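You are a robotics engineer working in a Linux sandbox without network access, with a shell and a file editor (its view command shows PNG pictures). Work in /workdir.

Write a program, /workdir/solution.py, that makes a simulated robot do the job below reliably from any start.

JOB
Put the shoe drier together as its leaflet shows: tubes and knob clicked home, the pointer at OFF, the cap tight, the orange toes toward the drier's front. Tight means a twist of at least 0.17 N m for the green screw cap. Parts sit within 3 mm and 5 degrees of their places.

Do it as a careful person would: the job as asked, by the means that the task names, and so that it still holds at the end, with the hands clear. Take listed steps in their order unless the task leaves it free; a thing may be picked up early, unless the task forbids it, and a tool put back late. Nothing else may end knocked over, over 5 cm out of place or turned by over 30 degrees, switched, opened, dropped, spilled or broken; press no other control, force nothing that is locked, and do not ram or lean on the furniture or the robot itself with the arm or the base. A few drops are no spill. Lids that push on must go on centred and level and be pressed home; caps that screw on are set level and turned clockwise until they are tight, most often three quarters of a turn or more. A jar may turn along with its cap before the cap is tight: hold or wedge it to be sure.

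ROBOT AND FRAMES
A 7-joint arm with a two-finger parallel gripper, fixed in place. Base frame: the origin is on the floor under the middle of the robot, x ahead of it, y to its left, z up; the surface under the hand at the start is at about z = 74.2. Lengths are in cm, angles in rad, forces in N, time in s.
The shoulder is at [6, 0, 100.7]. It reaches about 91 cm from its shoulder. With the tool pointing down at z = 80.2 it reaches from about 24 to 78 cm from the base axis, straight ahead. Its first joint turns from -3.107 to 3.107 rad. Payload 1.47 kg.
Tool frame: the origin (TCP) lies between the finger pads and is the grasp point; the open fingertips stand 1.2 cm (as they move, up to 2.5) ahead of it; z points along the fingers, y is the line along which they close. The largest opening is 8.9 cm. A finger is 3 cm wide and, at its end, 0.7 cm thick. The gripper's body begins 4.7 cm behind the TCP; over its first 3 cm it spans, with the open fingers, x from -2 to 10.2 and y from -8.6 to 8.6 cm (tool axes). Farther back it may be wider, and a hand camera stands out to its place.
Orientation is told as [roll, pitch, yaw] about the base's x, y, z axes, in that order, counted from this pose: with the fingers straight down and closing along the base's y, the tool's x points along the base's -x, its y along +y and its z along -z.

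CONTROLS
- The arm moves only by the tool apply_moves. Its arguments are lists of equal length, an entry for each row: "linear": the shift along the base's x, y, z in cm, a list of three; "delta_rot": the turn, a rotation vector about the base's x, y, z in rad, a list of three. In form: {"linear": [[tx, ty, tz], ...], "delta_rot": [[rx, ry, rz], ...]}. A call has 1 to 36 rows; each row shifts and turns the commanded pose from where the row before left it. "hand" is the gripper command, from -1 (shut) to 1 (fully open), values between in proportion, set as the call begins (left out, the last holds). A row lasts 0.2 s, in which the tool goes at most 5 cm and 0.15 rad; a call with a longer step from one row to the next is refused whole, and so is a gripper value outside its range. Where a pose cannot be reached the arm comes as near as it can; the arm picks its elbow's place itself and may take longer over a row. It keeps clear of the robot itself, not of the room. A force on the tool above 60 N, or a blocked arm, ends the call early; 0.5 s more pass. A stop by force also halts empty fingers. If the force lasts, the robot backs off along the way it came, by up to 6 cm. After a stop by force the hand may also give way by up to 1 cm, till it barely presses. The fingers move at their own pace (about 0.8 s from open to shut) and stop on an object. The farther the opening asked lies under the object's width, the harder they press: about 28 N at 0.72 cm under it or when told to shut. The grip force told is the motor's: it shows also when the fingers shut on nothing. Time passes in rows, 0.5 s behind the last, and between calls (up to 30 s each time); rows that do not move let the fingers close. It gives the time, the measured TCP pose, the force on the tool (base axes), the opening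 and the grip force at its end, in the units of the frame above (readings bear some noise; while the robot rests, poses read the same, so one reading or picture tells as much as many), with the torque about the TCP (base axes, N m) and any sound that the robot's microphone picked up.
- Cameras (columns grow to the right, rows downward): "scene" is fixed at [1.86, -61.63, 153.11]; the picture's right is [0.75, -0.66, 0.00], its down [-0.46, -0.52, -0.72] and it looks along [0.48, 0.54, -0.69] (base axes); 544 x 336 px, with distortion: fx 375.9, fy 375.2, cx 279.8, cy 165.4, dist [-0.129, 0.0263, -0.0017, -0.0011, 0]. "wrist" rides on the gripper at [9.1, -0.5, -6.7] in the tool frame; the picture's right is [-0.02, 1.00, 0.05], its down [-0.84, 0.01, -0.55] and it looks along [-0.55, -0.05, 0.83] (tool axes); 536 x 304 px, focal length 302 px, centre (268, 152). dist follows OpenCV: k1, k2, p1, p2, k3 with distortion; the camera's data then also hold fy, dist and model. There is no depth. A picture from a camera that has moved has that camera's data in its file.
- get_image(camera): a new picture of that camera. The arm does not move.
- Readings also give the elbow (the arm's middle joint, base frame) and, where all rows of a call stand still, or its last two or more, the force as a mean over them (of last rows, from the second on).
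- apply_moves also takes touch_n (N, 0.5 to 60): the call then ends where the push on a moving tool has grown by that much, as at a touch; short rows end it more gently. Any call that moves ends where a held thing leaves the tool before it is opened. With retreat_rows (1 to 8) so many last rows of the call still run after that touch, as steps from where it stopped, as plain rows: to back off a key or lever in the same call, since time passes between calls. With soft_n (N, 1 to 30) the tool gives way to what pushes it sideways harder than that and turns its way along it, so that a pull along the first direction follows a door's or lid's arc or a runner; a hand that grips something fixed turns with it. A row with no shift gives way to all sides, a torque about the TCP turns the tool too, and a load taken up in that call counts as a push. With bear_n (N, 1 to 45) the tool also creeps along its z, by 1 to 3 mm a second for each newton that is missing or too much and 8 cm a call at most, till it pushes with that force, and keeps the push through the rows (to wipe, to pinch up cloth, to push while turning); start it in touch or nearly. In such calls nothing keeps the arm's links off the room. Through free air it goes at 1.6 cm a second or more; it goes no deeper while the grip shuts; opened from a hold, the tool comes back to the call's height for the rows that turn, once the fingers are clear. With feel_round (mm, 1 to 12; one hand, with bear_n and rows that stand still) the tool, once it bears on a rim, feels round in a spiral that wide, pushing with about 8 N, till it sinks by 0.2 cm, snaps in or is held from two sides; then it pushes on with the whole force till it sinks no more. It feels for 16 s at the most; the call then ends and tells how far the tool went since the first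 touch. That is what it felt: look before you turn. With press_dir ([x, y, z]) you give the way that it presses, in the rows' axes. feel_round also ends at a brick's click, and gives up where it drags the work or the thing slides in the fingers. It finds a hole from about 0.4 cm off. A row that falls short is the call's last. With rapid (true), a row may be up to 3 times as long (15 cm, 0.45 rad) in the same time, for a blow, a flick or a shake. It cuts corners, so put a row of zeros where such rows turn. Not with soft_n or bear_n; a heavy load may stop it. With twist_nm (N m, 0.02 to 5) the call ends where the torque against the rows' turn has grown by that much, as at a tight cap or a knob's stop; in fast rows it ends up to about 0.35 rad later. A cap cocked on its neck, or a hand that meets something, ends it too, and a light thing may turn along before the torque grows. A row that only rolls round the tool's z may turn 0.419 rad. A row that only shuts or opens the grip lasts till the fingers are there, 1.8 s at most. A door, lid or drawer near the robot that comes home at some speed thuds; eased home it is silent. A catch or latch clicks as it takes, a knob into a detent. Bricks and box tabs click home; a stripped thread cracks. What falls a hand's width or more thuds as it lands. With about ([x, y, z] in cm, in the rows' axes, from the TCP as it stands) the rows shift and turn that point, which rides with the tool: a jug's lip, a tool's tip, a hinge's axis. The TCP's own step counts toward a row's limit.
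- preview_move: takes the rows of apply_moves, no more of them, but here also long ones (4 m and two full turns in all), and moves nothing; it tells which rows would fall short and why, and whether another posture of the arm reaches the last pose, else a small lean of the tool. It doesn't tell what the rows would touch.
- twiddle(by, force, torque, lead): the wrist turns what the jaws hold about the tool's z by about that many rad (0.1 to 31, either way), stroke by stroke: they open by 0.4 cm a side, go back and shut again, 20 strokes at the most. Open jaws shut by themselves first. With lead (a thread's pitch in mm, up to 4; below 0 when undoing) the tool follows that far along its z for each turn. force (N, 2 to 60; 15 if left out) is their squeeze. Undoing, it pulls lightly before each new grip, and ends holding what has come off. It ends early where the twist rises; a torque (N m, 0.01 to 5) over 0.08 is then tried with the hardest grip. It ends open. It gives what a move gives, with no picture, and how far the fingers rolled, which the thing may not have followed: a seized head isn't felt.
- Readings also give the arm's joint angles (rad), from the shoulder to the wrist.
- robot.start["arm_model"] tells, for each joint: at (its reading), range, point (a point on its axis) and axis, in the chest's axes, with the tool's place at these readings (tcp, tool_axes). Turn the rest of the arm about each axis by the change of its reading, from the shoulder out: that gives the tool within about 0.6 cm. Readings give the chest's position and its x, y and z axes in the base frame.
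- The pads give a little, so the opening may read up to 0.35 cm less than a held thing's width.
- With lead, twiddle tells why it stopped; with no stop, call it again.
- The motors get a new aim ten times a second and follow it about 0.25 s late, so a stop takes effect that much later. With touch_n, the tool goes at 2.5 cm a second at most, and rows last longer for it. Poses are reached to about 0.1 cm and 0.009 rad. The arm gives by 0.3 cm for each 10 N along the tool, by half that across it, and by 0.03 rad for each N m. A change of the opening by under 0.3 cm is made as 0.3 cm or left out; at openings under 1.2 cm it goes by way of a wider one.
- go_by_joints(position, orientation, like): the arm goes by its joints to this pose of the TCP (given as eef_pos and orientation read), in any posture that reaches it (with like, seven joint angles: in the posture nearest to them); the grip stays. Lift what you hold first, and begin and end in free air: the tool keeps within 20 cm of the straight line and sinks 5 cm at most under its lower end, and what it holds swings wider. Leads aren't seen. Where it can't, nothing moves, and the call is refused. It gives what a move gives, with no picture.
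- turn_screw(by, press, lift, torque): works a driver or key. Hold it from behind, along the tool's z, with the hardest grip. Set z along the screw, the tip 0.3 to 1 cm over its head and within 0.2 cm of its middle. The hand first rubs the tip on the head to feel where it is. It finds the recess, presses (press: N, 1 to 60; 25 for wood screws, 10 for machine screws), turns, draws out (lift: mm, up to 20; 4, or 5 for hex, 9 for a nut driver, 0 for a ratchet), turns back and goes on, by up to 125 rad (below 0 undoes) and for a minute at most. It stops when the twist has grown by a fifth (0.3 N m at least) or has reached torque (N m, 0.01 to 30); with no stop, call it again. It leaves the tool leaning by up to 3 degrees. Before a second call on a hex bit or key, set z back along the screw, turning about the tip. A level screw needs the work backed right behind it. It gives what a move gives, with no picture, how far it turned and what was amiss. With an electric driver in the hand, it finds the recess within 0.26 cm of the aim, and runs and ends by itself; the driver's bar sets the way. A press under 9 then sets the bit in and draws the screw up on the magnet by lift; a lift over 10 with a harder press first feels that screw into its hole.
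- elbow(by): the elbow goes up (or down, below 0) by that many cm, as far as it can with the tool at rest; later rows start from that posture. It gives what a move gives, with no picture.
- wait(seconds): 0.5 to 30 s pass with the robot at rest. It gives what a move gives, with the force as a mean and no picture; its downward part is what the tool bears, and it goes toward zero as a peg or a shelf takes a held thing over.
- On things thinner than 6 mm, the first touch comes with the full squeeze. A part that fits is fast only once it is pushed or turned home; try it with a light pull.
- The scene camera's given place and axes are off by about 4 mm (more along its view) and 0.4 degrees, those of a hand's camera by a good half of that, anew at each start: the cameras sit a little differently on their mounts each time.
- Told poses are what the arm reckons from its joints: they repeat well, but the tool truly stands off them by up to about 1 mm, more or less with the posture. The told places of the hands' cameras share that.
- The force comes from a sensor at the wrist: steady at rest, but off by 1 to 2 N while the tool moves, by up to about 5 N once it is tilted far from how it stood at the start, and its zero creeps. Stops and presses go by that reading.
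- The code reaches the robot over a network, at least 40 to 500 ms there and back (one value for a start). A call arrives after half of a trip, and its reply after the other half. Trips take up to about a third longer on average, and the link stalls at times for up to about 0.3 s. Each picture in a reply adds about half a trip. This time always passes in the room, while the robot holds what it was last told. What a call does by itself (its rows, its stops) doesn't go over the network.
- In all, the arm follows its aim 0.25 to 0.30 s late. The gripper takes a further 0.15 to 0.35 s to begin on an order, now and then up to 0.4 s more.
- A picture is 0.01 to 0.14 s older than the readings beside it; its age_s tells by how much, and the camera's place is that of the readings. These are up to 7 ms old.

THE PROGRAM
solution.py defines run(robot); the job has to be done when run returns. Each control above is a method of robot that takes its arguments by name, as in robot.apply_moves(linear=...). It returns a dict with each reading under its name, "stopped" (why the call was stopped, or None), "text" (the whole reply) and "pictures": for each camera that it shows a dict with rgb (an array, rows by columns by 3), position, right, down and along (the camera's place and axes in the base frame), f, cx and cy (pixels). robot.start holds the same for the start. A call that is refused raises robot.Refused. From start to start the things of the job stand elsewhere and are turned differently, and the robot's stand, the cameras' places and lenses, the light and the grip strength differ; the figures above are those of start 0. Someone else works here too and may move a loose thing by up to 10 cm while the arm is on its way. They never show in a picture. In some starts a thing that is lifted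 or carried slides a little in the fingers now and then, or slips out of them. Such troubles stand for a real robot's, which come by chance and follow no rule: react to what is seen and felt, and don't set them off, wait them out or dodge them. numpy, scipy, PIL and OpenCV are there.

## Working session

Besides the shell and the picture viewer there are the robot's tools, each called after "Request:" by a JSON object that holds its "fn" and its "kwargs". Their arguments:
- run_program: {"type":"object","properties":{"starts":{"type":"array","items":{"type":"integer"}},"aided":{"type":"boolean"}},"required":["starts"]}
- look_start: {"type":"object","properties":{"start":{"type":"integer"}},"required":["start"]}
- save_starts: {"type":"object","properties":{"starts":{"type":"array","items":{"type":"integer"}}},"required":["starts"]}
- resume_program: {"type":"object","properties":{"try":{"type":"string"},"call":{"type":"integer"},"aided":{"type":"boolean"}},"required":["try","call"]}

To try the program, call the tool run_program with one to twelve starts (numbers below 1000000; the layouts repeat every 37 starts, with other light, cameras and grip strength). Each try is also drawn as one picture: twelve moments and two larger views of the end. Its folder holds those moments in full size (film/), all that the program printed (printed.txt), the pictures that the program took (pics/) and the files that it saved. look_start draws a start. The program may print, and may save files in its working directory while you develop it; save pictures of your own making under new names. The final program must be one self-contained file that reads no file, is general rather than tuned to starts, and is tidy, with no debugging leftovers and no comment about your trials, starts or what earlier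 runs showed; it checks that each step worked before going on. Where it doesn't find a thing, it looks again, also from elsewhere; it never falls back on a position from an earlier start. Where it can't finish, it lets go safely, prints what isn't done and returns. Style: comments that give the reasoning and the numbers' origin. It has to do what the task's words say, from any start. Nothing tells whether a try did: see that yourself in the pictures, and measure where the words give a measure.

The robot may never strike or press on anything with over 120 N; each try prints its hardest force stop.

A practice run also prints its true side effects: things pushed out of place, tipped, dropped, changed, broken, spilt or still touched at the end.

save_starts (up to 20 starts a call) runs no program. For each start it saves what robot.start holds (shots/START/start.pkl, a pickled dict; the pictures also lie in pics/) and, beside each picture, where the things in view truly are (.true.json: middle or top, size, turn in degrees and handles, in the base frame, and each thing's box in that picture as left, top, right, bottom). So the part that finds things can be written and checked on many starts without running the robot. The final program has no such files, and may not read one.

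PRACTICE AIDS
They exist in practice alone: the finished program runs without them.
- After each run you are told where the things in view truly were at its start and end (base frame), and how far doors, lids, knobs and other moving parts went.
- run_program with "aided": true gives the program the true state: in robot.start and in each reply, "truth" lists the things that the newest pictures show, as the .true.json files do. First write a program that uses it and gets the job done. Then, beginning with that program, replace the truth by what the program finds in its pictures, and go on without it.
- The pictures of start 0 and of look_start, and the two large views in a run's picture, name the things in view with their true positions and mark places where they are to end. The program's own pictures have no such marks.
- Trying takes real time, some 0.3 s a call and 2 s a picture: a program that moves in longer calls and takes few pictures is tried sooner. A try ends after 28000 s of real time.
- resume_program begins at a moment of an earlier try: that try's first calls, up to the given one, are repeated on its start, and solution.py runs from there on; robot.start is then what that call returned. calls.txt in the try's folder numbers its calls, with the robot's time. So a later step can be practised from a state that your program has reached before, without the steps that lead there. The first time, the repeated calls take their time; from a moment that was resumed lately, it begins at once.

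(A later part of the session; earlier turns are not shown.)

```bash
cd /workdir && cat src/80_grasps.py src/85_survey.py; cat t27.py t31.py
```

```text
# ---------------------------------------------------------------------------------------------
# Choosing grasps
# ---------------------------------------------------------------------------------------------

# Ways to hold each part, the best first: the axis along which the fingers close, the y and z of the
# point that lies between the pads, and how far the fingertips reach past that point.
GRIPS = {
    "cedar": [("any", 0, 3.1, 0.6), ("any", 0, 2.2, 1.0)],
    "filter": [("x", 0, 5.4, 0.8), ("y", 0, 5.4, 0.8), ("y", 0, 3.2, 1.2)],
    "knob": [("any", 0, 1.05, 0.6), ("any", 0, 1.45, 0.4), ("any", 0, 0.3, 0.4)],
    "cap": [("any", 0, 1.8, 0.8), ("any", 0, 0.9, 0.8)],
    "short tube": [("y", 0, 5.8, 1.4), ("x", 0, 5.8, 1.4)],
    "long tube": [("y", 0, 10.8, 1.4), ("x", 0, 10.8, 1.4)],
    "blue nozzle": [("y", 0, 5.2, 1.6), ("x", 0, 5.2, 1.6)],
    "orange nozzle": [("x", -1.0, 5.8, 1.6), ("y", 0, 1.3, 0.8), ("x", -2.3, 7.3, 1.0)],
}
# Under this height on the part the fingers would meet the base, the neck or the tube when it is home.
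LOWEST_FINGER = {"cedar": 2.45, "filter": 4.3, "knob": 0.4, "cap": 0.6, "short tube": 2.9, "long tube": 2.9,
                 "blue nozzle": 0.3, "orange nozzle": 0.3}
HOVER = 1.2  # cm between a part and its seat, at least, when the hand arrives: the part may have slid
PLAY = 2.2   # cm by which the fingers open wider than a part to take it
RELEASE = 1.0  # and to let it go; more could brush a neighbour
STEEPEST = 1.35  # rad from the vertical; slanted farther, the wrist comes too near the table

# `hold` is the tool's pose in the part's frame; `back` is the way along the fingers that frees them of
# the part, and `lift` the way up that frees the part of a pocket.
Grasp = namedtuple("Grasp", "cost hold lean width opening back lift")
Plan = namedtuple("Plan", "cost part grasp pick_joints goal")


def fingertips(hold, width):
    return hold(box_corners(finger_boxes(width)[[0, 4]]))


def lowest(tool, *openings):
    """The height of the hand's lowest point, less a margin that is small for the fingers."""
    fingers = np.concatenate([finger_boxes(opening) for opening in openings])
    return min(tool(box_corners(fingers))[:, 2].min() - 0.12, tool(box_corners(BODY_BOXES))[:, 2].min() - 0.4)


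def grasps(part, scale, floor):
    """The ways to take a part as it lies on its floor."""
    kind, pose = part
    fallen, lift = pose.tilt > 0.3, max(3.0, floor + 1.5 - pose.t[2])
    level = math.atan2(pose.R[2, 1], pose.R[2, 0]) if abs(pose.R[2, 2]) < 0.95 else 0.0
    yaws = {"y": [0, math.pi], "x": [math.pi / 2, -math.pi / 2], "any": level + np.radians(range(0, 360, 30))}
    found = []
    for rank, (axis, y, z, past) in enumerate(GRIPS[kind.name]):
        # A slanted finger's low corner clears the floor only if the part lies near that corner.
        pads = [(0.0, past * scale), *itertools.product((0.6, -0.6, 1.1, -1.1), (0.7, 0.3) if fallen else (0.5,))]
        pads += [(0.0, 0.3), (1.1, 0.0), (-1.1, 0.0)] if fallen else []
        for yaw, lean in itertools.product(yaws[axis], np.radians(np.arange(-180, 180, 5 if fallen else 7.5))):
            axes = rot_z(yaw) @ rot_y(lean) @ TOOL_DOWN
            slant = math.acos(np.clip(-(pose.R @ axes)[2, 2], -1, 1))
            if slant > (STEEPEST if fallen else 1.1) or abs((pose.R @ axes)[2, 1]) > 0.35:
                continue
            for aside, depth in pads:
                tips = Pose(axes, scale * np.array([0, y, z]) + axes @ [aside, 0, depth])
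                skin = tips.local(kind.skin)
                between = skin[(np.abs(skin[:, 0]) < 1.5) & (skin[:, 2] < 0.05)]
                if len(between) < 4 or pose(tips.t)[2] - 1.5 * math.sin(slant) < floor:
                    continue
                width = 2 * np.abs(between[between[:, 2] > -3.8, 1]).max(initial=0.5)
                opening = min(FULL_OPENING, 2 * np.abs(between[:, 1]).max() + PLAY)
                hold = tips.backed(tip_ahead(width))
                if (lowest(pose @ hold, width, opening) > floor
                        and box_distance(hold.local(kind.skin), BODY_BOXES).min() > 0.3):
                    cost = 2 * rank + 2.5 * abs(aside) + 8 * max(0.0, 0.5 - depth) + (slant if fallen else 4 * slant)
                    found.append(Grasp(cost, hold, lean, width, opening, 1.2 - between[:, 2].min(), lift))
    return found


def way_to_take(obstacles, pose, grasp):
    tool = pose @ grasp.hold
    return obstacles.corridor([tool.backed(grasp.back + 1), tool, tool.raised(grasp.lift)], grasp.opening)


def choose(options, obstacles, part, goals, joints):
    """The cheapest Plan whose grasp is free at the part and at one of the goals, or None.

    goals(grasp) gives (cost, pose of the part, height from which it comes down).
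    """
    best = None
    for grasp in options:
        if best and grasp.cost > best.cost:
            break
        targets = goals(grasp)
        pick = targets and way_to_take(obstacles, part.pose, grasp)
        for extra, goal, drop in targets if pick else ():
            cost = grasp.cost + pick[0] + extra + 0.1 * abs(pick[1][6] - joints[6])
            tool = goal @ grasp.hold
            if best and cost > best.cost:
                continue
            place = obstacles.corridor([tool.raised(drop), tool, tool.backed(grasp.back)], grasp.width + RELEASE)
            if place:
                cost += place[0] + 0.1 * abs(pick[1][6] - place[1][6])
                if best is None or cost < best.cost:
                    best = Plan(cost, part, grasp, pick[1], goal)
    return best


def fitting_goals(arm, bench, step):
    """For choose(): the ways round in which a grasp can bring the step's part to its seat."""
    kind, seat = bench.kinds[step.name], bench.base @ bench.seat(step, step.stop)
    drop = (step.rim - step.stop) * bench.scale + HOVER
    turns = kind.twins if kind.two_way else [0]
    rims = bench.base(BASE_RIMS[0][::8] * bench.scale)

    def goals(grasp):
        if (abs(grasp.lean) > (0.01 if kind.round else 0.55)
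                or fingertips(grasp.hold, grasp.width)[:, 2].min() < LOWEST_FINGER[kind.name] * bench.scale):
            return []
        found = []
        for goal in (seat.turned(turn * UP, seat.t) for turn in turns):
            tool = goal.raised(drop) @ grasp.hold
            if arm.would_see(tool, goal.raised(drop).t):  # lining up needs the part's foot and the base in view
                seen = np.mean([arm.would_see(tool, point) for point in rims])
                found.append((3 * max(0.0, 0.7 - seen), goal, drop))
        return found

    return goals


def shortfall(kind, rest, grasp):
    """How far over this resting pose the grasp has to let the part go, as a fingertip meets the mat first.
    A squat part may fall a few mm; None if it is more."""
    tool = rest @ grasp.hold
    if -tool.R[2, 2] < math.cos(STEEPEST) or abs(tool.R[2, 1]) > 0.35:
        return None
    fall = max(0.0, -lowest(tool, grasp.width, grasp.opening))
    return fall if fall <= (0.35 if kind.round else 0.0) else None


def resting_goals(bench, part, state):
    """For choose(): free places on the mat at which a grasp can put a part UPRIGHT, or else LYING in such a
    way that a second grasp can stand it up."""
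    kind, obstacles = part.kind, bench.obstacles(but=part)
    free = [(cost, Pose(rot_z(azimuth(spot) + yaw), spot)) for cost, spot in bench.free_spots(part.pose.t, obstacles)
            for yaw in np.radians(range(0, 360, 45))]
    upright = kind.resting(np.eye(3))
    rests = [(upright, free)] if state == UPRIGHT else []
    for rest in kind.attitudes(LYING) if state == LYING else ():
        onward = {}  # the best second grasp for each way that the hand can be turned
        for grasp in sorted(grasps(Part(kind, rest), bench.scale, 0.0), key=lambda g: g.cost):
            if len(onward) < 8 and shortfall(kind, upright, grasp) is not None:
                onward.setdefault(grasp.hold.R.tobytes(), grasp)
        usable = [(cost, place, next((g for g in onward.values() if way_to_take(obstacles, place @ rest, g)), None))
                  for cost, place in free]
        places = [(cost + grasp.cost, place) for cost, place, grasp in usable if grasp]
        rests += [(kind.resting(rest.R @ rot_z(turn)), places) for turn in kind.twins]

    def goals(grasp):
        falls = [shortfall(kind, rest, grasp) for rest, _ in rests]
        return [(cost + 8 * fall, place @ rest, 2.0) for (rest, places), fall in zip(rests, falls) if fall is not None
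                for cost, place in places]

    return goals


def drag_plan(bench, part):
    """For a hemmed-in part: the pose and joints with the shut fingertips on its back, and the shift that
    draws it into the open. None if there is no room even for that."""
    obstacles, skin, middle = bench.obstacles(but=part), part.pose(part.kind.skin), part.pose(part.kind.middle)
    back = np.r_[middle[:2], skin[norm((skin - middle)[:, :2]) < 2.4, 2].max()]
    walls = cKDTree(obstacles.points[obstacles.points[:, 2] > skin[:, 2].min() + 0.5, :2])
    options = []
    for heading, length in itertools.product(np.radians(range(0, 360, 20)), (3.0, 6.0)):
        shift = length * rot_z(heading)[:, 0]
        gaps = [walls.query((skin + share * shift)[:, :2])[0].min() for share in np.linspace(0, 1, 7)]
        floor = bench.floor(middle + shift)
        if (min(gaps) < min(gaps[0], 1.0) or floor != bench.floor_under(part)
                or floor == bench.table and not FINE.value(bench.mat, middle + 1.5 * shift)):
            continue
        for lean, turn in itertools.product((0.0, 0.25, 0.5, 0.75), np.radians(range(0, 360, 90))):
            axes = rot_z(heading) @ rot_y(lean) @ rot_z(turn) @ TOOL_DOWN
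            tips = fingertips(Pose(axes, np.zeros(3)), 0.0)
            tool = Pose(axes, back - tips[tips[:, 2] < tips[:, 2].min() + 0.01].mean(0))
            options.append((2 * lean - min(gaps[-1], 5.0), tool, shift))
    for _, tool, shift in sorted(options, key=lambda option: option[0]):
        way = obstacles.corridor([tool.raised(HOVER), tool, tool.shifted(shift)], 0.0)
        if way:
            return tool, way[1], shift
    return None


def pressing_pose(top, obstacles, tool):
    """A pose with the shut fingertips on this point, as upright and as near the tool's yaw as can be, and its joints."""
    options = []
    for lean, turn in itertools.product((0.0, 0.15, 0.3), np.radians(range(-180, 180, 30))):
        axes = rot(-lean * rot_z(azimuth(top))[:, 1]) @ rot_z(hand_yaw(tool) + turn) @ TOOL_DOWN
        pose = Pose(axes, top).backed(tip_ahead(0))
        way = obstacles.corridor([pose.raised(HOVER), pose], 0.0)
        if way:
            options.append((way[0] + 10 * lean + 0.3 * abs(turn), pose, way[1]))
    if not options:
        raise Trouble("there is no room to press it home")
    return min(options, key=lambda option: option[0])[1:]


# ---------------------------------------------------------------------------------------------
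# Looking round with the hand camera
# ---------------------------------------------------------------------------------------------

SURVEY_HEIGHT = 122.0  # of the camera; the fingertips then pass 6 cm over the tallest thing
SAFE_HEIGHT = 109.0    # of the TCP: clear of everything on the table
BASE_TOP = 80.0        # about; the true height is fitted
# Rings of the survey: the camera's distance from the shoulder, its outward pitch, and azimuths (degrees).
RINGS = [(72, 0.0, (-50, -30, -10, 10, 30, 50)), (56, 0.0, (56, 28, 0, -28, -56)), (43, -0.15, (-52, -18, 18, 52))]
WIDER_RINGS = [(64, 0.1, (-80, -60, -40, -20, 0, 20, 40, 60, 80)), (48, -0.1, (75, 45, 15, -15, -45, -75))]
WIDEST = 1.8  # rad to either side; farther round, the hand would be behind the robot
YAWS = np.radians(np.arange(0, 360, 6))


def rise(arm):
    """Straight up to the safe height, and inward only as far as the arm's length demands."""
    while arm.aim.t[2] < SAFE_HEIGHT - 1:
        stop = within_reach(arm.aim.raised(min(12.0, SAFE_HEIGHT - arm.aim.t[2])))
        if stop is None:
            arm.glide(arm.aim.raised(4))
        else:
            arm.swing(*stop)


def views_from(arm, poses):
    """Pictures from these high poses, or from as near to them as the arm gets."""
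    rise(arm)
    views = []
    for stop in filter(None, map(within_reach, poses)):
        arm.swing(*stop)
        views.append(arm.look())
    return views


def survey(arm, heading, rings):
    """Overlapping pictures from above, over a sector round the heading."""
    pitch = math.atan2(-arm.mount.R[0, 2], arm.mount.R[2, 2])
    side = 1 if azimuth(arm.tool.t) < heading else -1
    poses = []
    for distance, outward, angles in rings:
        for angle in np.clip(heading + side * np.radians(angles), -WIDEST, WIDEST):
            axes = rot_z(angle + math.pi) @ rot_y(pitch + outward) @ TOOL_DOWN
            poses.append(Pose(axes, polar(distance, angle, SURVEY_HEIGHT) - axes @ arm.mount.t))
    return views_from(arm, poses)


def round_about(point, z):
    """Four upright tool poses at this height, from which the slanting camera sees a point from all sides."""
    turned = [rot_z(azimuth(point) + math.pi + turn) @ TOOL_DOWN for turn in (-2.3, -0.8, 0.8, 2.3)]
    return [Pose(axes, np.r_[point[:2], z] + 0.2 * (z - point[2]) * axes[:, 0]) for axes in turned]


def search_base(views, near, z, scales):
    """The base's rough pose and scale, and the view that shows it best; the views nearest to a point come first."""
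    spotted = []
    for view in sorted(views, key=lambda v: norm(v.camera.t - near)):
        middle = view.on_level(view.centre[None], z)[0]
        spotted.append((*spot_base(view, Grid(middle - 36, middle + 36, 0.4), z, scales, YAWS), view))
        if spotted[-1][0] > 0.45 and len(spotted) > 1:
            break
    return max(spotted, key=lambda s: s[0])[1:]


def find_base(arm):
    """Finds the base, and on it the kit's scale and the hand camera's errors. Gives a Bench and the views taken."""
    scene = View(arm.robot.get_image(camera="scene")["pictures"]["scene"], Lens())
    guess = spot_base(scene, Grid((15, -75), (85, 75), 0.5), BASE_TOP, [1.0], YAWS)[1].t
    views, freedom = [], (2, 2, 2, 0, 0, 0.1)
    for heading, rings in ((azimuth(guess), RINGS), (0.0, WIDER_RINGS)):
        views += survey(arm, heading, rings)
        pose, scale, view = search_base(views, guess, BASE_TOP, (0.94, 1.0, 1.06))
        fit = fit_pose(pose, [view], base_matcher(scale), (8, 5, 3), freedom)
        views += views_from(arm, round_about(fit.pose.t, SAFE_HEIGHT))
        showing = [v for v in views if v.shows(v.project(fit.pose(BASE_RIMS[0] * scale))).mean() > 0.6] or [view]
        for reaches in ((12, 10, 8, 6, 4, 3), (6, 4, 3, 2), (2, 1.5, 1.5)):
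            fit = fit_pose(fit.pose, showing, base_matcher(scale), reaches, freedom, calibrate=True)
            scale *= fit.growth
        if fit.support > 0.8:
            balance(views, fit.pose, scale)
            return Bench(fit.pose, scale), views
        arm.lens.error[:] = 0
        for view in views:
            view.correct()
    raise Trouble("the drier's base is not to be seen")


from dv import *
for d in sorted(glob.glob('runs/'+sys.argv[1]+'*')):
    L=pickle.load(open(d+'/log.pkl','rb')); out=[]; last=None
    i0=[i for i,l in enumerate(L) if l['held'] and l['held'][0]=='knob'][-1]
    for i,l in enumerate(L[i0:],i0):
        T={t['name']:t for t in l['truth'] or []}
        if 'black timer knob' in T and 'shoe drier base' in T:
            x=(T['black timer knob']['yaw'],T['shoe drier base']['yaw'],T['black timer knob']['centre'][2])
            if x!=last: out.append('%d:%g(%g)'%(i-i0,(x[0]-x[1]+180)%360-180,x[2])); last=x
    p=[l.split()[2][:4] for l in open(d+'/trace.txt') if l.startswith('# pointer')]
    print(d[5:],' '.join(out),'| p',*p)
# overlays for the n-th inspect of a run:  run n [run n ...]
from dv import *
def inspects(run):
    T=open(f'runs/{run}/trace.txt').read().split('\n'); idx=[]
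    for l in T:
        m=re.search(r'look\[(\d+)\]',l)
        if m: last=int(m.group(1))
        if l.startswith('# inspect'): idx.append((last,int(re.search(r'\] (\d) ',l).group(1)),np.array([float(x) for x in re.findall(r'\[([^]]*)\]',l)[-2].split()])))
    return idx
def redo(R,last,n,at):
    rs=R[last-n+1:last+1]; r=rs[-1]; V=[x.v for x in rs]; b=Bench(r.base,r.k); b.inserts=cardboard_plan([x.v for x in R[2:21]],FINE,b.insert_top)
    part=min(r.parts,key=lambda p:norm(p.pose.t-at)); b.loose=[p for p in r.parts if p is not part]; m=part.pose(part.kind.middle)
    s=b.search(part.kind.name,1,V,True,Grid(m-8,m+8,.5)); return b,V,s,(b.loose[-1] if s else part)
if __name__=='__main__':
  ims=[]
  for run,k in zip(sys.argv[1::2],sys.argv[2::2]):
    R=loadrun(run); b,V,s,(kind,pose)=redo(R,*inspects(run)[int(k)])
    print(run,kind.name,s,pose.t,pose.R[:,2],[round(colour_match(kind,pose,[v])[0],2) for v in V])
    ims+=[overlay(v,pose(kind.outline(v,pose,60)[0]),380,25,kind.name) for v in (V*4)[:4]]
  mont(ims,'v/a.png',4,1.0)
```

```bash
cd /workdir && cat src/20_shapes.py; sed -n 1,75p src/30_armmodel.py
```

```text
# ---------------------------------------------------------------------------------------------
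# The kit. All sizes were measured in hand-camera pictures and hold for scale 1; the whole kit
# is a few percent larger or smaller together, and that one factor is measured on the base.
# ---------------------------------------------------------------------------------------------

# The base's frame lies in the middle of its top face; -y is the front (the printed side).
BASE_HALF, BASE_CORNER, BASE_HEIGHT = (12.02, 7.01), 1.63, 6.0
FRONT_SOCKETS = [(-9.2, -3.0), (9.2, -3.0)]
BACK_SOCKETS = [(-5.6, 4.0), (5.6, 4.0)]
SOCKET_HALF, SOCKET_CORNER = (1.70, 1.30), 0.45
SLOT, SLOT_HALF = (0.0, 4.0), (0.59, 2.29)
NECK, NECK_BORE, NECK_RADIUS, NECK_HEIGHT = (-2.9, -3.2), 1.3, 1.7, 0.8
SHAFT, SHAFT_HEIGHT = (2.9, -3.2), 1.1
INSERT_TOP, POCKET_FLOOR = 2.0, 0.8  # the packing inserts, over the table
SPIGOT = 1.6                         # length of a tube's narrow upper end, which takes a nozzle


def tube_sections(length):
    step = length - SPIGOT
    return [(0, 1.6, 1.2, 0, 0.4), (0.2, 1.7, 1.3, 0, 0.5), (step, 1.7, 1.3, 0, 0.5), (step + 0.01, 1.38, 0.98, 0, 0.33),
            (length - 0.2, 1.38, 0.98, 0, 0.33), (length, 1.28, 0.88, 0, 0.23)]


def round_sections(*rings):
    return [(z, r, r, 0, r) for z, r in rings]


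# Each part is a stack of rounded rectangles (height, half x, half y, shift in y, corner radius)
# over the middle of its foot. The orange toe points along -y, the knob's pointer along +y.
SECTIONS = {
    "cedar": round_sections((0, 1.29), (3.45, 1.29), (3.6, 1.17)),
    "filter": [(0, 0.55, 2.3, 0, 0.03), (4.4, 0.55, 2.3, 0, 0.03),
               (4.41, 0.52, 1.31, 0, 0.1), (6.07, 0.52, 1.31, 0, 0.1)],
    "knob": round_sections((0, 1.56), (1.77, 1.45)),
    "cap": round_sections((0, 2.14), (2.65, 2.14), (2.8, 2.0)),
    "short tube": tube_sections(9.0),
    "long tube": tube_sections(14.0),
    "blue nozzle": [(0, 1.85, 1.45, 0, 0.6), (1.9, 1.85, 1.46, 0, 0.6), (3.0, 1.96, 0.78, 0, 0.55),
                    (5.46, 2.11, 0.67, 0, 0.55), (7.0, 1.81, 0.58, 0, 0.5), (7.75, 1.1, 0.47, 0, 0.3)],
    "orange nozzle": [(0, 1.85, 1.46, 0, 0.6), (1.93, 1.82, 1.48, 0, 0.55), (4.22, 2.01, 1.43, -0.34, 1.0),
                      (5.98, 2.24, 1.16, -1.25, 0.92), (7.4, 2.1, 0.91, -2.39, 0.72),
                      (8.27, 1.54, 0.54, -3.44, 0.53)],
}
COLOUR = {"cedar": "wood", "filter": "grey", "knob": "dark", "cap": "green", "short tube": "dark",
          "long tube": "dark", "blue nozzle": "blue", "orange nozzle": "orange"}
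ROUND = ("cedar", "knob", "cap")
SNAPPING = ("knob", "short tube", "long tube")
UPRIGHT, LYING, PROPPED = range(3)

# The leaflet's steps, in its order. The heights are those of the part's foot over the base's top: where it
# stands if set down a little off its seat (the cap: on the cedar block), where it meets the seat's mouth,
# where it stops when merely set in, and where it is when it is home.
Step = namedtuple("Step", "name place rim mouth stop home")
STEPS = ([Step("cedar", NECK, NECK_HEIGHT, NECK_HEIGHT, -1.4, -1.4), Step("filter", SLOT, 0.0, 0.0, -4.0, -4.0),
          Step("knob", SHAFT, SHAFT_HEIGHT, SHAFT_HEIGHT, 0.2, 0.05), Step("cap", NECK, 2.2, NECK_HEIGHT, 0.48, 0.0)]
         + [Step("short tube", place, 0.0, 0.0, -2.25, -2.4) for place in FRONT_SOCKETS]
         + [Step("long tube", place, 0.0, 0.0, -2.25, -2.4) for place in BACK_SOCKETS]
         + [Step("blue nozzle", place, 6.6, 6.6, 5.0, 5.0) for place in FRONT_SOCKETS]
         + [Step("orange nozzle", place, 11.6, 11.6, 10.0, 10.0) for place in BACK_SOCKETS])


def rounded_rectangle(half_x, half_y, radius, per_corner=4):
    """Its outline, counter-clockwise."""
    radius = min(radius, half_x - 1e-3, half_y - 1e-3)
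    arc = np.linspace(0, math.pi / 2, per_corner)
    return np.concatenate([
        np.c_[sx * (half_x - radius) + radius * np.cos(arc + i * math.pi / 2),
              sy * (half_y - radius) + radius * np.sin(arc + i * math.pi / 2)]
        for i, (sx, sy) in enumerate([(1, 1), (-1, 1), (-1, -1), (1, -1)])])


def along_segments(starts, ends, lengths, spacing):
    """Evenly spread points on a set of segments, with each one's direction."""
    total = np.cumsum(lengths)
    at = np.arange(spacing / 2, total[-1], spacing)
    k = np.searchsorted(total, at)
    part = 1 - (total[k] - at) / lengths[k]
    return starts[k] + part[:, None] * (ends - starts)[k], unit(ends - starts)[k]


def rim(centre, z, half, radius, spacing=0.25):
    """Points and directions round a level rounded rectangle."""
    corners = rounded_rectangle(*half, radius, 8) + centre
    corners = np.c_[corners, np.full(len(corners), z)]
    following = np.roll(corners, -1, 0)
    return along_segments(corners, following, norm(following - corners), spacing)


class Solid:
    """A closed triangle mesh through a stack of sections."""

    def __init__(self, sections, scale=1.0, per_corner=4, colour="pale"):
        self.sections, self.colour = np.array(sections, float) * scale, colour
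        n = 4 * per_corner
        self.rings = np.array([np.c_[rounded_rectangle(hx, hy, r, per_corner) + [0, y], np.full(n, z)]
                               for z, hx, hy, y, r in self.sections])
        self.vertices = self.rings.reshape(-1, 3)
        self.height = self.sections[-1, 0]
        top = len(self.vertices) - n
        faces = []
        for low, i in itertools.product(range(0, top, n), range(n)):
            a, b = low + i, low + (i + 1) % n
            faces += [(a, b, b + n), (a, b + n, a + n)]
        for i in range(1, n - 1):
            faces += [(0, i + 1, i), (top, top + i, top + i + 1)]
        owner = {(f[i], f[(i + 1) % 3]): k for k, f in enumerate(faces) for i in range(3)}
        self.faces = np.array(faces)
        self.edges = np.array([(a, b, k, owner[b, a]) for (a, b), k in owner.items()])
        self.skin = np.concatenate([rim((0, y), z, (hx, hy), r, 0.6)[0] for z, hx, hy, y, r in self.slices(0.6)])
        self.middle = self.skin.mean(0)
        self.box = np.array([[self.vertices.min(0), self.vertices.max(0)]])

    def slices(self, spacing):
        levels = self.sections[:, 0]
        z = np.linspace(levels[0], levels[-1], 2 + int((levels[-1] - levels[0]) / spacing))
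        return np.array([np.interp(z, levels, column) for column in self.sections.T]).T

    def paint(self, mask, pixels):
        """Fills the silhouette in, given the vertices' pixels: each storey of the stack is convex."""
        rings = np.round(np.clip(pixels, -4000, 4000) * 16).astype(np.int32).reshape(len(self.rings), -1, 2)
        for low, high in zip(rings, rings[1:]):
            cv2.fillConvexPoly(mask, cv2.convexHull(np.r_[low, high]), 1, cv2.LINE_8, 4)

    def outline(self, view, pose, count):
        """About `count` points of the silhouette in a view, and their directions (own frame)."""
        px = view.project(pose(self.vertices))
        a, b = (px[self.faces[:, i]] - px[self.faces[:, 0]] for i in (1, 2))
        facing = a[:, 0] * b[:, 1] < a[:, 1] * b[:, 0]
        first, second = self.edges[facing[self.edges[:, 2]] & ~facing[self.edges[:, 3]], :2].T
        lengths = norm(px[second] - px[first]) + 1e-9
        points, directions = along_segments(self.vertices[first], self.vertices[second], lengths,
                                            lengths.sum() / count)
        # Folds that lie inside the silhouette are dropped: just outside them is still the part.
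        low, zoom = px.min(0), 190 / np.ptp(px, axis=0).max()
        mask = np.zeros((200, 200), np.uint8)
        self.paint(mask, (px - low) * zoom + 5)
        at, outward = view.project_edges(pose, points, directions)
        column, row = np.round((at - low) * zoom + 5 + 2 * outward).astype(int).clip(0, 199).T
        outer = mask[row, column] == 0
        return points[outer], directions[outer]


class Kind(Solid):
    """One kind of part, at this start's scale, less the lowest `hidden` cm."""

    def __init__(self, name, scale, hidden=0.0):
        sections = np.array(SECTIONS[name])
        cut = [np.interp(hidden, sections[:, 0], column) for column in sections.T]
        super().__init__([cut, *sections[sections[:, 0] > hidden]], scale, 8 if name in ROUND else 4, COLOUR[name])
        self.name, self.round = name, name in ROUND
        self.two_way = name not in ("knob", "orange nozzle")  # also right when turned by half a turn
        self.twins = np.radians(range(0, 360, 30 if self.round else 180 if self.two_way else 360))  # same shape

    def resting(self, turn):
        """The pose in which, turned like this, it touches z = 0 with its middle over the origin."""
        return Pose(turn, -np.r_[(turn @ self.middle)[:2], (self.vertices @ turn[2]).min()])

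    def attitudes(self, state):
        """Its resting poses, but for their yaw, if it is UPRIGHT, LYING on any other face, or PROPPED up."""
        if state == UPRIGHT:
            return [self.resting(np.eye(3))]
        if state == LYING:
            planes = ConvexHull(self.vertices - self.middle).equations
            downs = [plane[:3] for plane in sorted(planes, key=lambda p: -p[3])
                     if (planes[:, :3] @ (-plane[3] * plane[:3]) + planes[:, 3]).max() < 1e-3]
        else:
            downs = [-(rot_z(side) @ rot_y(tilt))[:, 2] for side in np.radians(range(0, 360, 90))
                     for tilt in np.radians([30, 60, 120, 150])]
        known, poses = [-UP], []
        for down in downs:
            down = np.array([norm(down[:2]), 0, down[2]]) if self.round else down
            if all(rot_z(turn) @ down @ other < 0.9 for other in known for turn in self.twins):
                axis = np.cross(down, -UP)
                known.append(down)
                poses.append(self.resting(rot(unit(axis + [1e-6, 0, 0]) * math.atan2(norm(axis), -down[2]))))
        return poses


def base_rims():
    """The base's sharp edges: points, directions, and +1 where it is brighter outside the rim."""
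    rims = [(rim(c, 0, SOCKET_HALF, SOCKET_CORNER), 1) for c in FRONT_SOCKETS + BACK_SOCKETS]
    rims += [(rim(SLOT, 0, SLOT_HALF, 0.02), 1), (rim(NECK, NECK_HEIGHT, (NECK_BORE,) * 2, NECK_BORE), 1),
             (rim(NECK, NECK_HEIGHT, (NECK_RADIUS,) * 2, NECK_RADIUS), -1)]
    return (np.concatenate([r[0] for r, _ in rims]), np.concatenate([r[1] for r, _ in rims]),
            np.concatenate([np.full(len(r[0]), sign) for r, sign in rims]))


BASE_RIMS = base_rims()
# The body stands on low feet, and its edges are rounded: (height, by how much it is narrower there).
BASE_SECTIONS = [(z, BASE_HALF[0] - less, BASE_HALF[1] - less, 0, BASE_CORNER - less)
                 for z, less in [(-5.6, 0.12), (-5.5, 0), (-0.37, 0), (-0.11, 0.11), (0, 0.36)]]
# The leaflet is an A3 board that leans back by 0.5 rad, over the middle of its lower edge.
LEAFLET = Solid([(0, 21.1, 0.15, 0.15, 0.05), (26.2, 21.1, 0.15, 14.45, 0.05)])


# ---------------------------------------------------------------------------------------------
# The arm and the hand, for planning. Link lengths are those of robot.start["arm_model"] with
# all joints turned back to zero.
# ---------------------------------------------------------------------------------------------

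SHOULDER = np.array([6.0, 0.0, 100.7])
UPPER_ARM, FOREARM = np.array([5.25, 0.0, 29.3]), np.array([-7.75, 0.0, 34.25])
WRIST_TO_TCP = np.array([-7.6, 0.0, 24.68])
FLANGE = np.diag([-1.0, -1.0, 1.0])
LONGEST_REACH = 64.2  # shoulder to wrist; fully stretched it is 64.9
JOINT_LOW = np.array([-2.95, -1.9, -2.95, 0.1, -2.95, -1.5, -2.95])  # 0.1 rad inside the ranges
JOINT_HIGH = np.array([2.95, 1.9, 2.95, 2.95, 2.95, 2.6, 2.95])
POLE, POLE_BERTH = np.array([-10.0, 19.0]), 13.0  # the elbow keeps this far from the pole on the robot's stand
SWINGS = (0.0, 0.3, -0.3, 0.6, -0.6)  # swinging the elbow aside closes the gap in the last joint's range
FULL_OPENING = 8.9


def azimuth(point):
    return math.atan2(point[1] - SHOULDER[1], point[0] - SHOULDER[0])


def radius(point):
    return math.hypot(point[0] - SHOULDER[0], point[1] - SHOULDER[1])


def hand_yaw(tool):
    return math.atan2(-tool.R[0, 1], tool.R[1, 1])


def polar(distance, angle, z):
    return np.array([SHOULDER[0] + distance * math.cos(angle), distance * math.sin(angle), z])


def forward(joints):
    """The tool's pose, and the places of the elbow and the wrist."""
    upper = rot_z(joints[0]) @ rot_y(joints[1]) @ rot_z(joints[2])
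    fore = upper @ rot_y(joints[3])
    hand = fore @ rot_z(joints[4]) @ rot_y(joints[5])
    elbow = SHOULDER + upper @ UPPER_ARM
    wrist = elbow + fore @ FOREARM
    return Pose(hand @ rot_z(joints[6]) @ FLANGE, wrist + hand @ WRIST_TO_TCP), elbow, wrist


def posture(tool, swing=0.0):
    """Joint angles for a tool pose with the elbow `swing` rad off its highest place, or None."""
    l1, l2 = math.hypot(*UPPER_ARM), math.hypot(*FOREARM)
    straight = math.atan2(UPPER_ARM[0], UPPER_ARM[2]) - math.atan2(FOREARM[0], FOREARM[2])
    z = tool.R[:, 2]
    on_axis = tool.t - WRIST_TO_TCP[2] * z - SHOULDER
    fore_axis = np.array([on_axis[0], on_axis[1], 0.0])
    # The wrist lies beside the tool's axis, on the side that the forearm comes from: iterate.
    for _ in range(6):
        side = fore_axis - (fore_axis @ z) * z
        wrist = on_axis + WRIST_TO_TCP[0] * side / max(math.hypot(*side), 1e-9)
        reach = math.hypot(*wrist)
        j4 = straight + math.acos(min(1.0, max(-1.0, (reach ** 2 - l1 ** 2 - l2 ** 2) / (2 * l1 * l2))))
        folded = UPPER_ARM + rot_y(j4) @ FOREARM
        j1 = math.atan2(wrist[1], wrist[0])
        j2, j3 = math.acos(wrist[2] / reach) - math.atan2(folded[0], folded[2]), 0.0
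        upper = rot_z(j1) @ rot_y(j2)
        if swing:
            upper = rot(wrist / reach * swing) @ upper
        fore = upper @ rot_y(j4)
        fore_axis = fore[:, 2]
    if reach > LONGEST_REACH or norm((SHOULDER + upper @ UPPER_ARM)[:2] - POLE) < POLE_BERTH:
        return None
    if swing:
        s = -1.0 if upper[2, 0] > 0 else 1.0
        j1, j2 = math.atan2(s * upper[1, 2], s * upper[0, 2]), s * math.acos(upper[2, 2])
        j3 = math.atan2(s * upper[2, 1], -s * upper[2, 0])
    rest = fore.T @ tool.R @ FLANGE
    joints = np.array([j1, j2, j3, j4, math.atan2(rest[1, 2], rest[0, 2]), math.acos(min(1.0, rest[2, 2])),
                       math.atan2(rest[2, 1], -rest[2, 0])])
    # A nearly straight wrist is singular: small moves would spin joints 5 and 7.
    if joints[5] < 0.3 or (joints < JOINT_LOW).any() or (joints > JOINT_HIGH).any():
```

```bash
cd /workdir && python3 t27.py 013; python3 t27.py 012; grep -n -B3 -A22 '^# pointer' runs/013_start17/trace.txt | cut -c1-210 | head -70
```

```text
013_start17 0:-1(83.4) 1:-1(81.8) 3:5(81.7) | p -1.6 5.35 5.84 5.63 6.45 6.45 5.70 6.36 6.08 8.70 6.02 6.44 6.16 8.48 5.72 6.49 4.95 6.66 6.11 6.25 6.10 6.40 6.55 6.50 5.88
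013_start18 0:-1(81.6) 1:-1(80.1) 3:-1(80) | p -1.9 -2.0 -1.8
013_start20 0:-1(81.4) 1:0(80) 3:5(79.9) 4:6(79.9) 7:5(79.9) | p -0.0 3.84 3.98 5.20 5.39 None None None None None
013_start22 0:0(83.7) 1:0(82.2) 3:0(82.1) | p 0.15 -0.0
013_start23 0:-4(82) 1:-4(80.5) 3:-2(80.5) 4:-2(80.4) | p -2.2 -1.8 -0.0
012_start11 0:1(83.6) 1:0(82.1) 3:1(82) 10:0(82) | p -0.8
012_start12 0:4(83.5) 1:4(82) 3:1(82) 4:1(81.9) | p 2.41 1.00
012_start14 0:1(83.4) 1:0(81.8) 3:0(81.6) | p -0.1
012_start15 0:0(82.1) 1:1(80.7) 3:-3(80.6) 7:-4(80.6) | p 0.23
012_start16 0:1(82.2) 1:1(80.6) 3:1(80.5) 77:1(80.5) 83:1(80.5) | p 0.72
012_start4 0:-1(82.2) 1:-1(80.6) 3:-1(80.5) | p 0.43
012_start6 0:0(83) 1:1(81.5) 3:-2(81.4) 7:-3(81.4) 8:-2(81.4) 51:-3(81.4) | p 1.94
012_start7 0:2(82.4) 1:2(80.9) 3:-1(80.9) 4:0(80.8) | p 2.39 -1.7
264-# in seat 1.000 [-0.052  0.026  0.021]
265-  213 look[72]
266-# base 0.931 257 [ 0.012 -0.001] -0.000
267:# pointer -1.697
268-  214 go_by {} t=428.7 p=[39.82, 37.92, 86.3] o=[-0.002, 0.0, 0.054] F=[0.1, -0.1, 0.2] mF=None T=[0.02, 0.02, -0.01] w=4.28 j7=-2.337 ez=127.8  
269-  215 apply {'hand': -1.0} t=430.5 p=[39.79, 37.9, 86.26] o=[-0.002, 0.0, 0.054] F=[0.1, -0.3, 0.1] mF=[0.11, -0.28, 0.01] T=[0.03, 0.02, 0.0] w=0.0 j7=-2.335 ez=127.79  
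270-  216 apply {'touch_n': 3} t=433.2 p=[39.82, 37.9, 85.19] o=[-0.002, 0.0, 0.054] F=[0.1, -0.3, 0.5] mF=None T=[0.03, 0.04, -0.01] w=0.0 j7=-2.334 ez=127.48 stopped in row 10: the force on the tool changed b
271-# top 0.132
272-  217 apply {} t=434.6 p=[39.84, 37.94, 85.15] o=[-0.002, 0.0, 0.054] F=[0.2, -0.1, 2.0] mF=[-0.06, -0.19, 3.29] T=[0.01, -0.03, -0.02] w=0.0 j7=-2.334 ez=127.48  
273-  218 apply {} t=435.9 p=[39.9, 38.01, 85.17] o=[0.002, -0.003, 0.054] F=[-0.5, -0.9, 9.4] mF=[-0.83, -0.95, 9.22] T=[0.03, 0.07, -0.01] w=0.0 j7=-2.335 ez=127.52  
274-  219 apply {} t=437.3 p=[39.91, 38.01, 85.17] o=[0.002, -0.002, 0.054] F=[-2.0, -2.1, 12.9] mF=[-2.0, -2.13, 12.81] T=[-0.05, 0.1, -0.01] w=0.0 j7=-2.335 ez=127.51  
275-  220 apply {} t=438.7 p=[39.9, 38.02, 85.15] o=[0.002, -0.005, 0.052] F=[-2.3, -3.5, 17.4] mF=[-2.36, -3.54, 17.42] T=[-0.09, 0.13, -0.01] w=0.0 j7=-2.332 ez=127.51  
276-  221 apply {} t=440.1 p=[39.9, 37.96, 85.05] o=[0.004, -0.003, 0.054] F=[-3.0, -3.8, 19.8] mF=[-3.22, -3.84, 19.8] T=[-0.03, 0.21, 0.02] w=0.0 j7=-2.337 ez=127.49  ['heard: snap']
277-# pressed [-3. -4. 20.] ['snap']
278-  222 apply {} t=442.6 p=[39.89, 37.94, 88.14] o=[-0.002, 0.0, 0.054] F=[0.1, -0.3, 0.0] mF=None T=[0.03, 0.02, -0.01] w=0.0 j7=-2.337 ez=128.1  
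279-  223 apply {'hand': -0.03329548458524767} t=444.4 p=[39.85, 37.93, 88.22] o=[-0.002, 0.0, 0.054] F=[0.1, -0.1, 0.1] mF=[0.11, -0.26, 0.08] T=[0.01, 0.01, -0.01] w=4.32 j7=-2.337 ez=128.1  
280-  224 apply {} t=445.4 p=[39.83, 37.91, 88.2] o=[0.007, 0.002, 0.054] F=[0.1, -0.2, 0.2] mF=None T=[0.03, 0.02, 0.01] w=4.32 j7=-2.344 ez=128.1  
281-  225 apply {'touch_n': 6} t=448.4 p=[39.82, 37.91, 83.88] o=[-0.002, 0.0, 0.054] F=[0.2, -0.3, 0.2] mF=None T=[0.03, 0.04, -0.01] w=4.32 j7=-2.328 ez=127.2  
282-  226 apply {'hand': -1.0} t=450.2 p=[39.82, 37.91, 83.88] o=[-0.002, -0.001, 0.054] F=[-0.1, 0.0, 0.2] mF=[0.16, -0.12, 0.34] T=[0.01, 0.01, -0.02] w=3.24 j7=-2.327 ez=127.2  
283-# grip -0.062
284-  227 apply {} t=451.6 p=[39.86, 37.91, 83.87] o=[0.0, -0.002, 0.197] F=[0.3, 0.5, 0.3] mF=None T=[0.03, 0.0, -0.29] w=3.29 j7=-2.464 ez=127.19  
285-  228 apply {'hand': -0.03329548458524767} t=453.1 p=[39.86, 37.91, 83.87] o=[0.0, -0.002, 0.206] F=[-0.1, -0.2, 0.4] mF=[0.12, -0.04, 0.29] T=[0.02, -0.01, -0.01] w=4.28 j7=-2.473 ez=127.19  
286-  229 apply {} t=454.5 p=[39.8, 37.91, 86.78] o=[0.0, -0.002, 0.206] F=[0.0, -0.2, 0.1] mF=None T=[0.03, 0.02, -0.03] w=4.28 j7=-2.477 ez=127.9  
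287-# KNOBTURNED
288-  230 look[73]
289-# base 0.887 267 [ 0.03  -0.005] 0.001
290:# pointer 5.352
291-  231 apply {'hand': -0.03329548458524767} t=456.1 p=[39.8, 37.9, 86.74] o=[0.0, -0.002, 0.206] F=[0.0, -0.2, 0.3] mF=[0.06, -0.16, 0.17] T=[0.03, 0.01, -0.02] w=4.28 j7=-2.477 ez=127.9  
292-  232 apply {} t=457.0 p=[39.91, 37.89, 86.75] o=[0.0, -0.002, 0.206] F=[0.1, -0.1, 0.3] mF=None T=[0.01, 0.03, -0.01] w=4.28 j7=-2.478 ez=127.81  
293-  233 apply {'touch_n': 6} t=459.4 p=[39.82, 37.88, 83.83] o=[-0.002, 0.0, 0.197] F=[0.2, 0.1, 0.1] mF=None T=[-0.01, 0.04, 0.0] w=4.28 j7=-2.461 ez=127.2  
294-  234 apply {'hand': -1.0} t=461.6 p=[39.83, 37.89, 83.87] o=[-0.002, 0.0, 0.197] F=[0.2, -0.1, 0.6] mF=[0.21, -0.1, 0.43] T=[-0.02, 0.04, 0.0] w=3.29 j7=-2.461 ez=127.2  
295-# grip -0.012
296-  235 apply {} t=462.7 p=[39.82, 37.89, 83.86] o=[-0.002, 0.0, 0.117] F=[0.1, 0.1, 0.3] mF=None T=[0.0, 0.02, 0.27] w=3.29 j7=-2.382 ez=127.2  
297-  236 apply {'hand': -0.03329548458524767} t=464.3 p=[39.82, 37.89, 83.86] o=[-0.002, 0.0, 0.108] F=[0.1, -0.2, 0.2] mF=[0.14, -0.09, 0.25] T=[0.03, 0.01, -0.01] w=4.28 j7=-2.374 ez=127.2  
298-  237 apply {} t=465.7 p=[39.73, 37.87, 86.74] o=[-0.002, 0.0, 0.108] F=[0.0, -0.1, -0.2] mF=None T=[-0.01, 0.01, 0.0] w=4.28 j7=-2.379 ez=127.9  
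299-  238 look[74]
300-# base 0.852 247 [-0.031 -0.009] 0.001
301:# pointer 5.841
302-  239 apply {'hand': -0.03329548458524767} t=467.2 p=[39.74, 37.87, 86.73] o=[-0.002, 0.0, 0.108] F=[0.0, 0.1, 0.1] mF=[0.06, 0.06, 0.12] T=[-0.01, 0.0, -0.02] w=4.28 j7=-2.379 ez=127.9  
303-  240 apply {} t=468.2 p=[39.87, 37.87, 86.69] o=[-0.002, 0.0, 0.108] F=[0.0, -0.2, 0.1] mF=None T=[0.03, -0.01, 0.0] w=4.28 j7=-2.381 ez=127.8  
304-  241 apply {'touch_n': 6} t=470.6 p=[39.88, 37.94, 83.92] o=[-0.003, 0.0, 0.108] F=[0.2, 0.1, 0.3] mF=None T=[-0.01, 0.02, -0.01] w=4.28 j7=-2.372 ez=127.2  
305-  242 apply {'hand': -1.0} t=472.4 p=[39.89, 37.9, 83.97] o=[-0.002, 0.0, 0.105] F=[0.2, -0.2, 0.3] mF=[0.09, -0.35, 0.39] T=[-0.02, 0.0, -0.01] w=3.29 j7=-2.368 ez=127.21  
306-# grip -0.012
307-  243 apply {} t=473.8 p=[39.9, 37.9, 83.97] o=[-0.003, 0.0, 0.007] F=[0.0, 0.2, 0.1] mF=None T=[-0.02, 0.02, 0.16] w=3.24 j7=-2.274 ez=127.21  
308-  244 apply {'hand': -0.03329548458524767} t=475.3 p=[39.9, 37.9, 83.97] o=[-0.003, 0.0, 0.005] F=[0.1, 0.1, 0.2] mF=[0.0, 0.06, 0.13] T=[-0.02, 0.02, -0.01] w=4.32 j7=-2.274 ez=127.21  
309-  245 apply {} t=476.7 p=[39.87, 37.89, 86.83] o=[-0.002, -0.001, 0.007] F=[0.1, 0.0, 0.3] mF=None T=[-0.01, 0.03, -0.02] w=4.32 j7=-2.278 ez=127.89  
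310-  246 look[75]
311-# base 0.897 244 [ 0.014 -0.011] -0.001
312:# pointer 5.636
313-  247 apply {'hand': -0.03329548458524767} t=478.3 p=[39.87, 37.89, 86.8] o=[-0.004, 0.0, 0.005] F=[0.1, 0.0, 0.2] mF=[0.12, 0.05, 0.18] T=[0.0, 0.03, -0.02] w=4.32 j7=-2.278 ez=127.79  
314-  248 apply {} t=479.3 p=[39.88, 37.88, 86.82] o=[0.005, 0.0, -0.003] F=[0.0, 0.0, 0.3] mF=None T=[0.01, 0.0, -0.03] w=4.32 j7=-2.278 ez=127.91  
315-  249 apply {'touch_n': 6} t=481.6 p=[39.78, 37.92, 83.86] o=[-0.003, 0.0, -0.002] F=[0.0, 0.1, 0.1] mF=None T=[-0.03, 0.0, -0.01] w=4.32 j7=-2.278 ez=127.2  
316-  250 apply {'hand': -1.0} t=483.4 p=[39.77, 37.93, 83.86] o=[-0.003, -0.002, 0.0] F=[0.0, 0.1, 0.4] mF=[0.03, -0.03, 0.32] T=[-0.05, 0.0, -0.06] w=3.24 j7=-2.279 ez=127.2  
317-# grip -0.062
318-  251 apply {} t=484.6 p=[39.79, 37.93, 83.86] o=[-0.004, -0.002, -0.087] F=[0.8, 0.2, 0.2] mF=None T=[0.01, 0.0, 0.23] w=3.17 j7=-2.194 ez=127.22  
319-  252 apply {'hand': -0.03329548458524767} t=486.2 p=[39.79, 37.93, 83.86] o=[-0.002, -0.002, -0.098] F=[0.0, -0.1, 0.1] mF=[0.31, -0.12, 0.35] T=[0.01, 0.0, 0.0] w=4.28 j7=-2.187 ez=127.22  
320-  253 apply {} t=487.6 p=[39.77, 37.9, 86.73] o=[-0.002, -0.002, -0.096] F=[0.1, 0.0, 0.0] mF=None T=[0.01, 0.03, -0.02] w=4.28 j7=-2.187 ez=127.93  
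321-  254 look[76]
322-# base 0.848 207 [-0.02 -0.  ] 0.001
323:# pointer 6.454
324-  255 apply {'hand': -0.03329548458524767} t=489.1 p=[39.77, 37.91, 86.75] o=[-0.002, -0.002, -0.096] F=[0.1, 0.0, 0.2] mF=[0.06, -0.09, 0.1] T=[0.0, 0.02, -0.02] w=4.28 j7=-2.187 ez=127.93  
325-  256 apply {} t=490.1 p=[39.77, 37.91, 86.75] o=[-0.002, -0.002, -0.098] F=[0.1, 0.0, 0.2] mF=None T=[0.0, 0.02, -0.02] w=4.28 j7=-2.187 ez=127.93  
326-  257 apply {'touch_n': 6} t=492.5 p=[39.93, 37.91, 83.84] o=[0.004, 0.009, -0.096] F=[0.2, 0.0, 0.2] mF=None T=[-0.01, 0.03, 0.0] w=4.28 j7=-2.201 ez=127.2  
327-  258 apply {'hand': -1.0} t=494.2 p=[39.94, 37.89, 83.87] o=[0.004, 0.009, -0.096] F=[0.1, 0.0, 0.2] mF=[0.04, -0.14, 0.31] T=[-0.01, 0.02, -0.01] w=3.17 j7=-2.201 ez=127.2  
328-# grip -0.132
329-  259 apply {} t=495.6 p=[39.88, 37.89, 83.87] o=[0.002, 0.009, -0.192] F=[0.3, 0.1, 0.2] mF=None T=[-0.01, 0.01, 0.5] w=3.24 j7=-2.107 ez=127.19  
330-  260 apply {'hand': -0.03329548458524767} t=497.2 p=[39.91, 37.85, 83.87] o=[0.002, 0.009, -0.21] F=[0.4, 0.1, 0.2] mF=[0.4, 0.12, 0.17] T=[-0.02, 0.06, -0.01] w=4.32 j7=-2.091 ez=127.19  
331-  261 apply {} t=498.6 p=[39.91, 37.9, 86.82] o=[0.004, 0.009, -0.21] F=[-0.1, -0.1, 0.2] mF=None T=[0.01, 0.0, -0.01] w=4.32 j7=-2.091 ez=127.8  
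332-# TROUBLE its pointer does not stay at OFF
333-  262 go_by {} t=500.1 p=[39.93, 37.8, 98.69] o=[0.004, 0.009, -0.21] F=[0.1, -0.1, -0.1] mF=None T=[0.0, 0.02, -0.02] w=4.32 j7=-2.093 ez=129.19  
```

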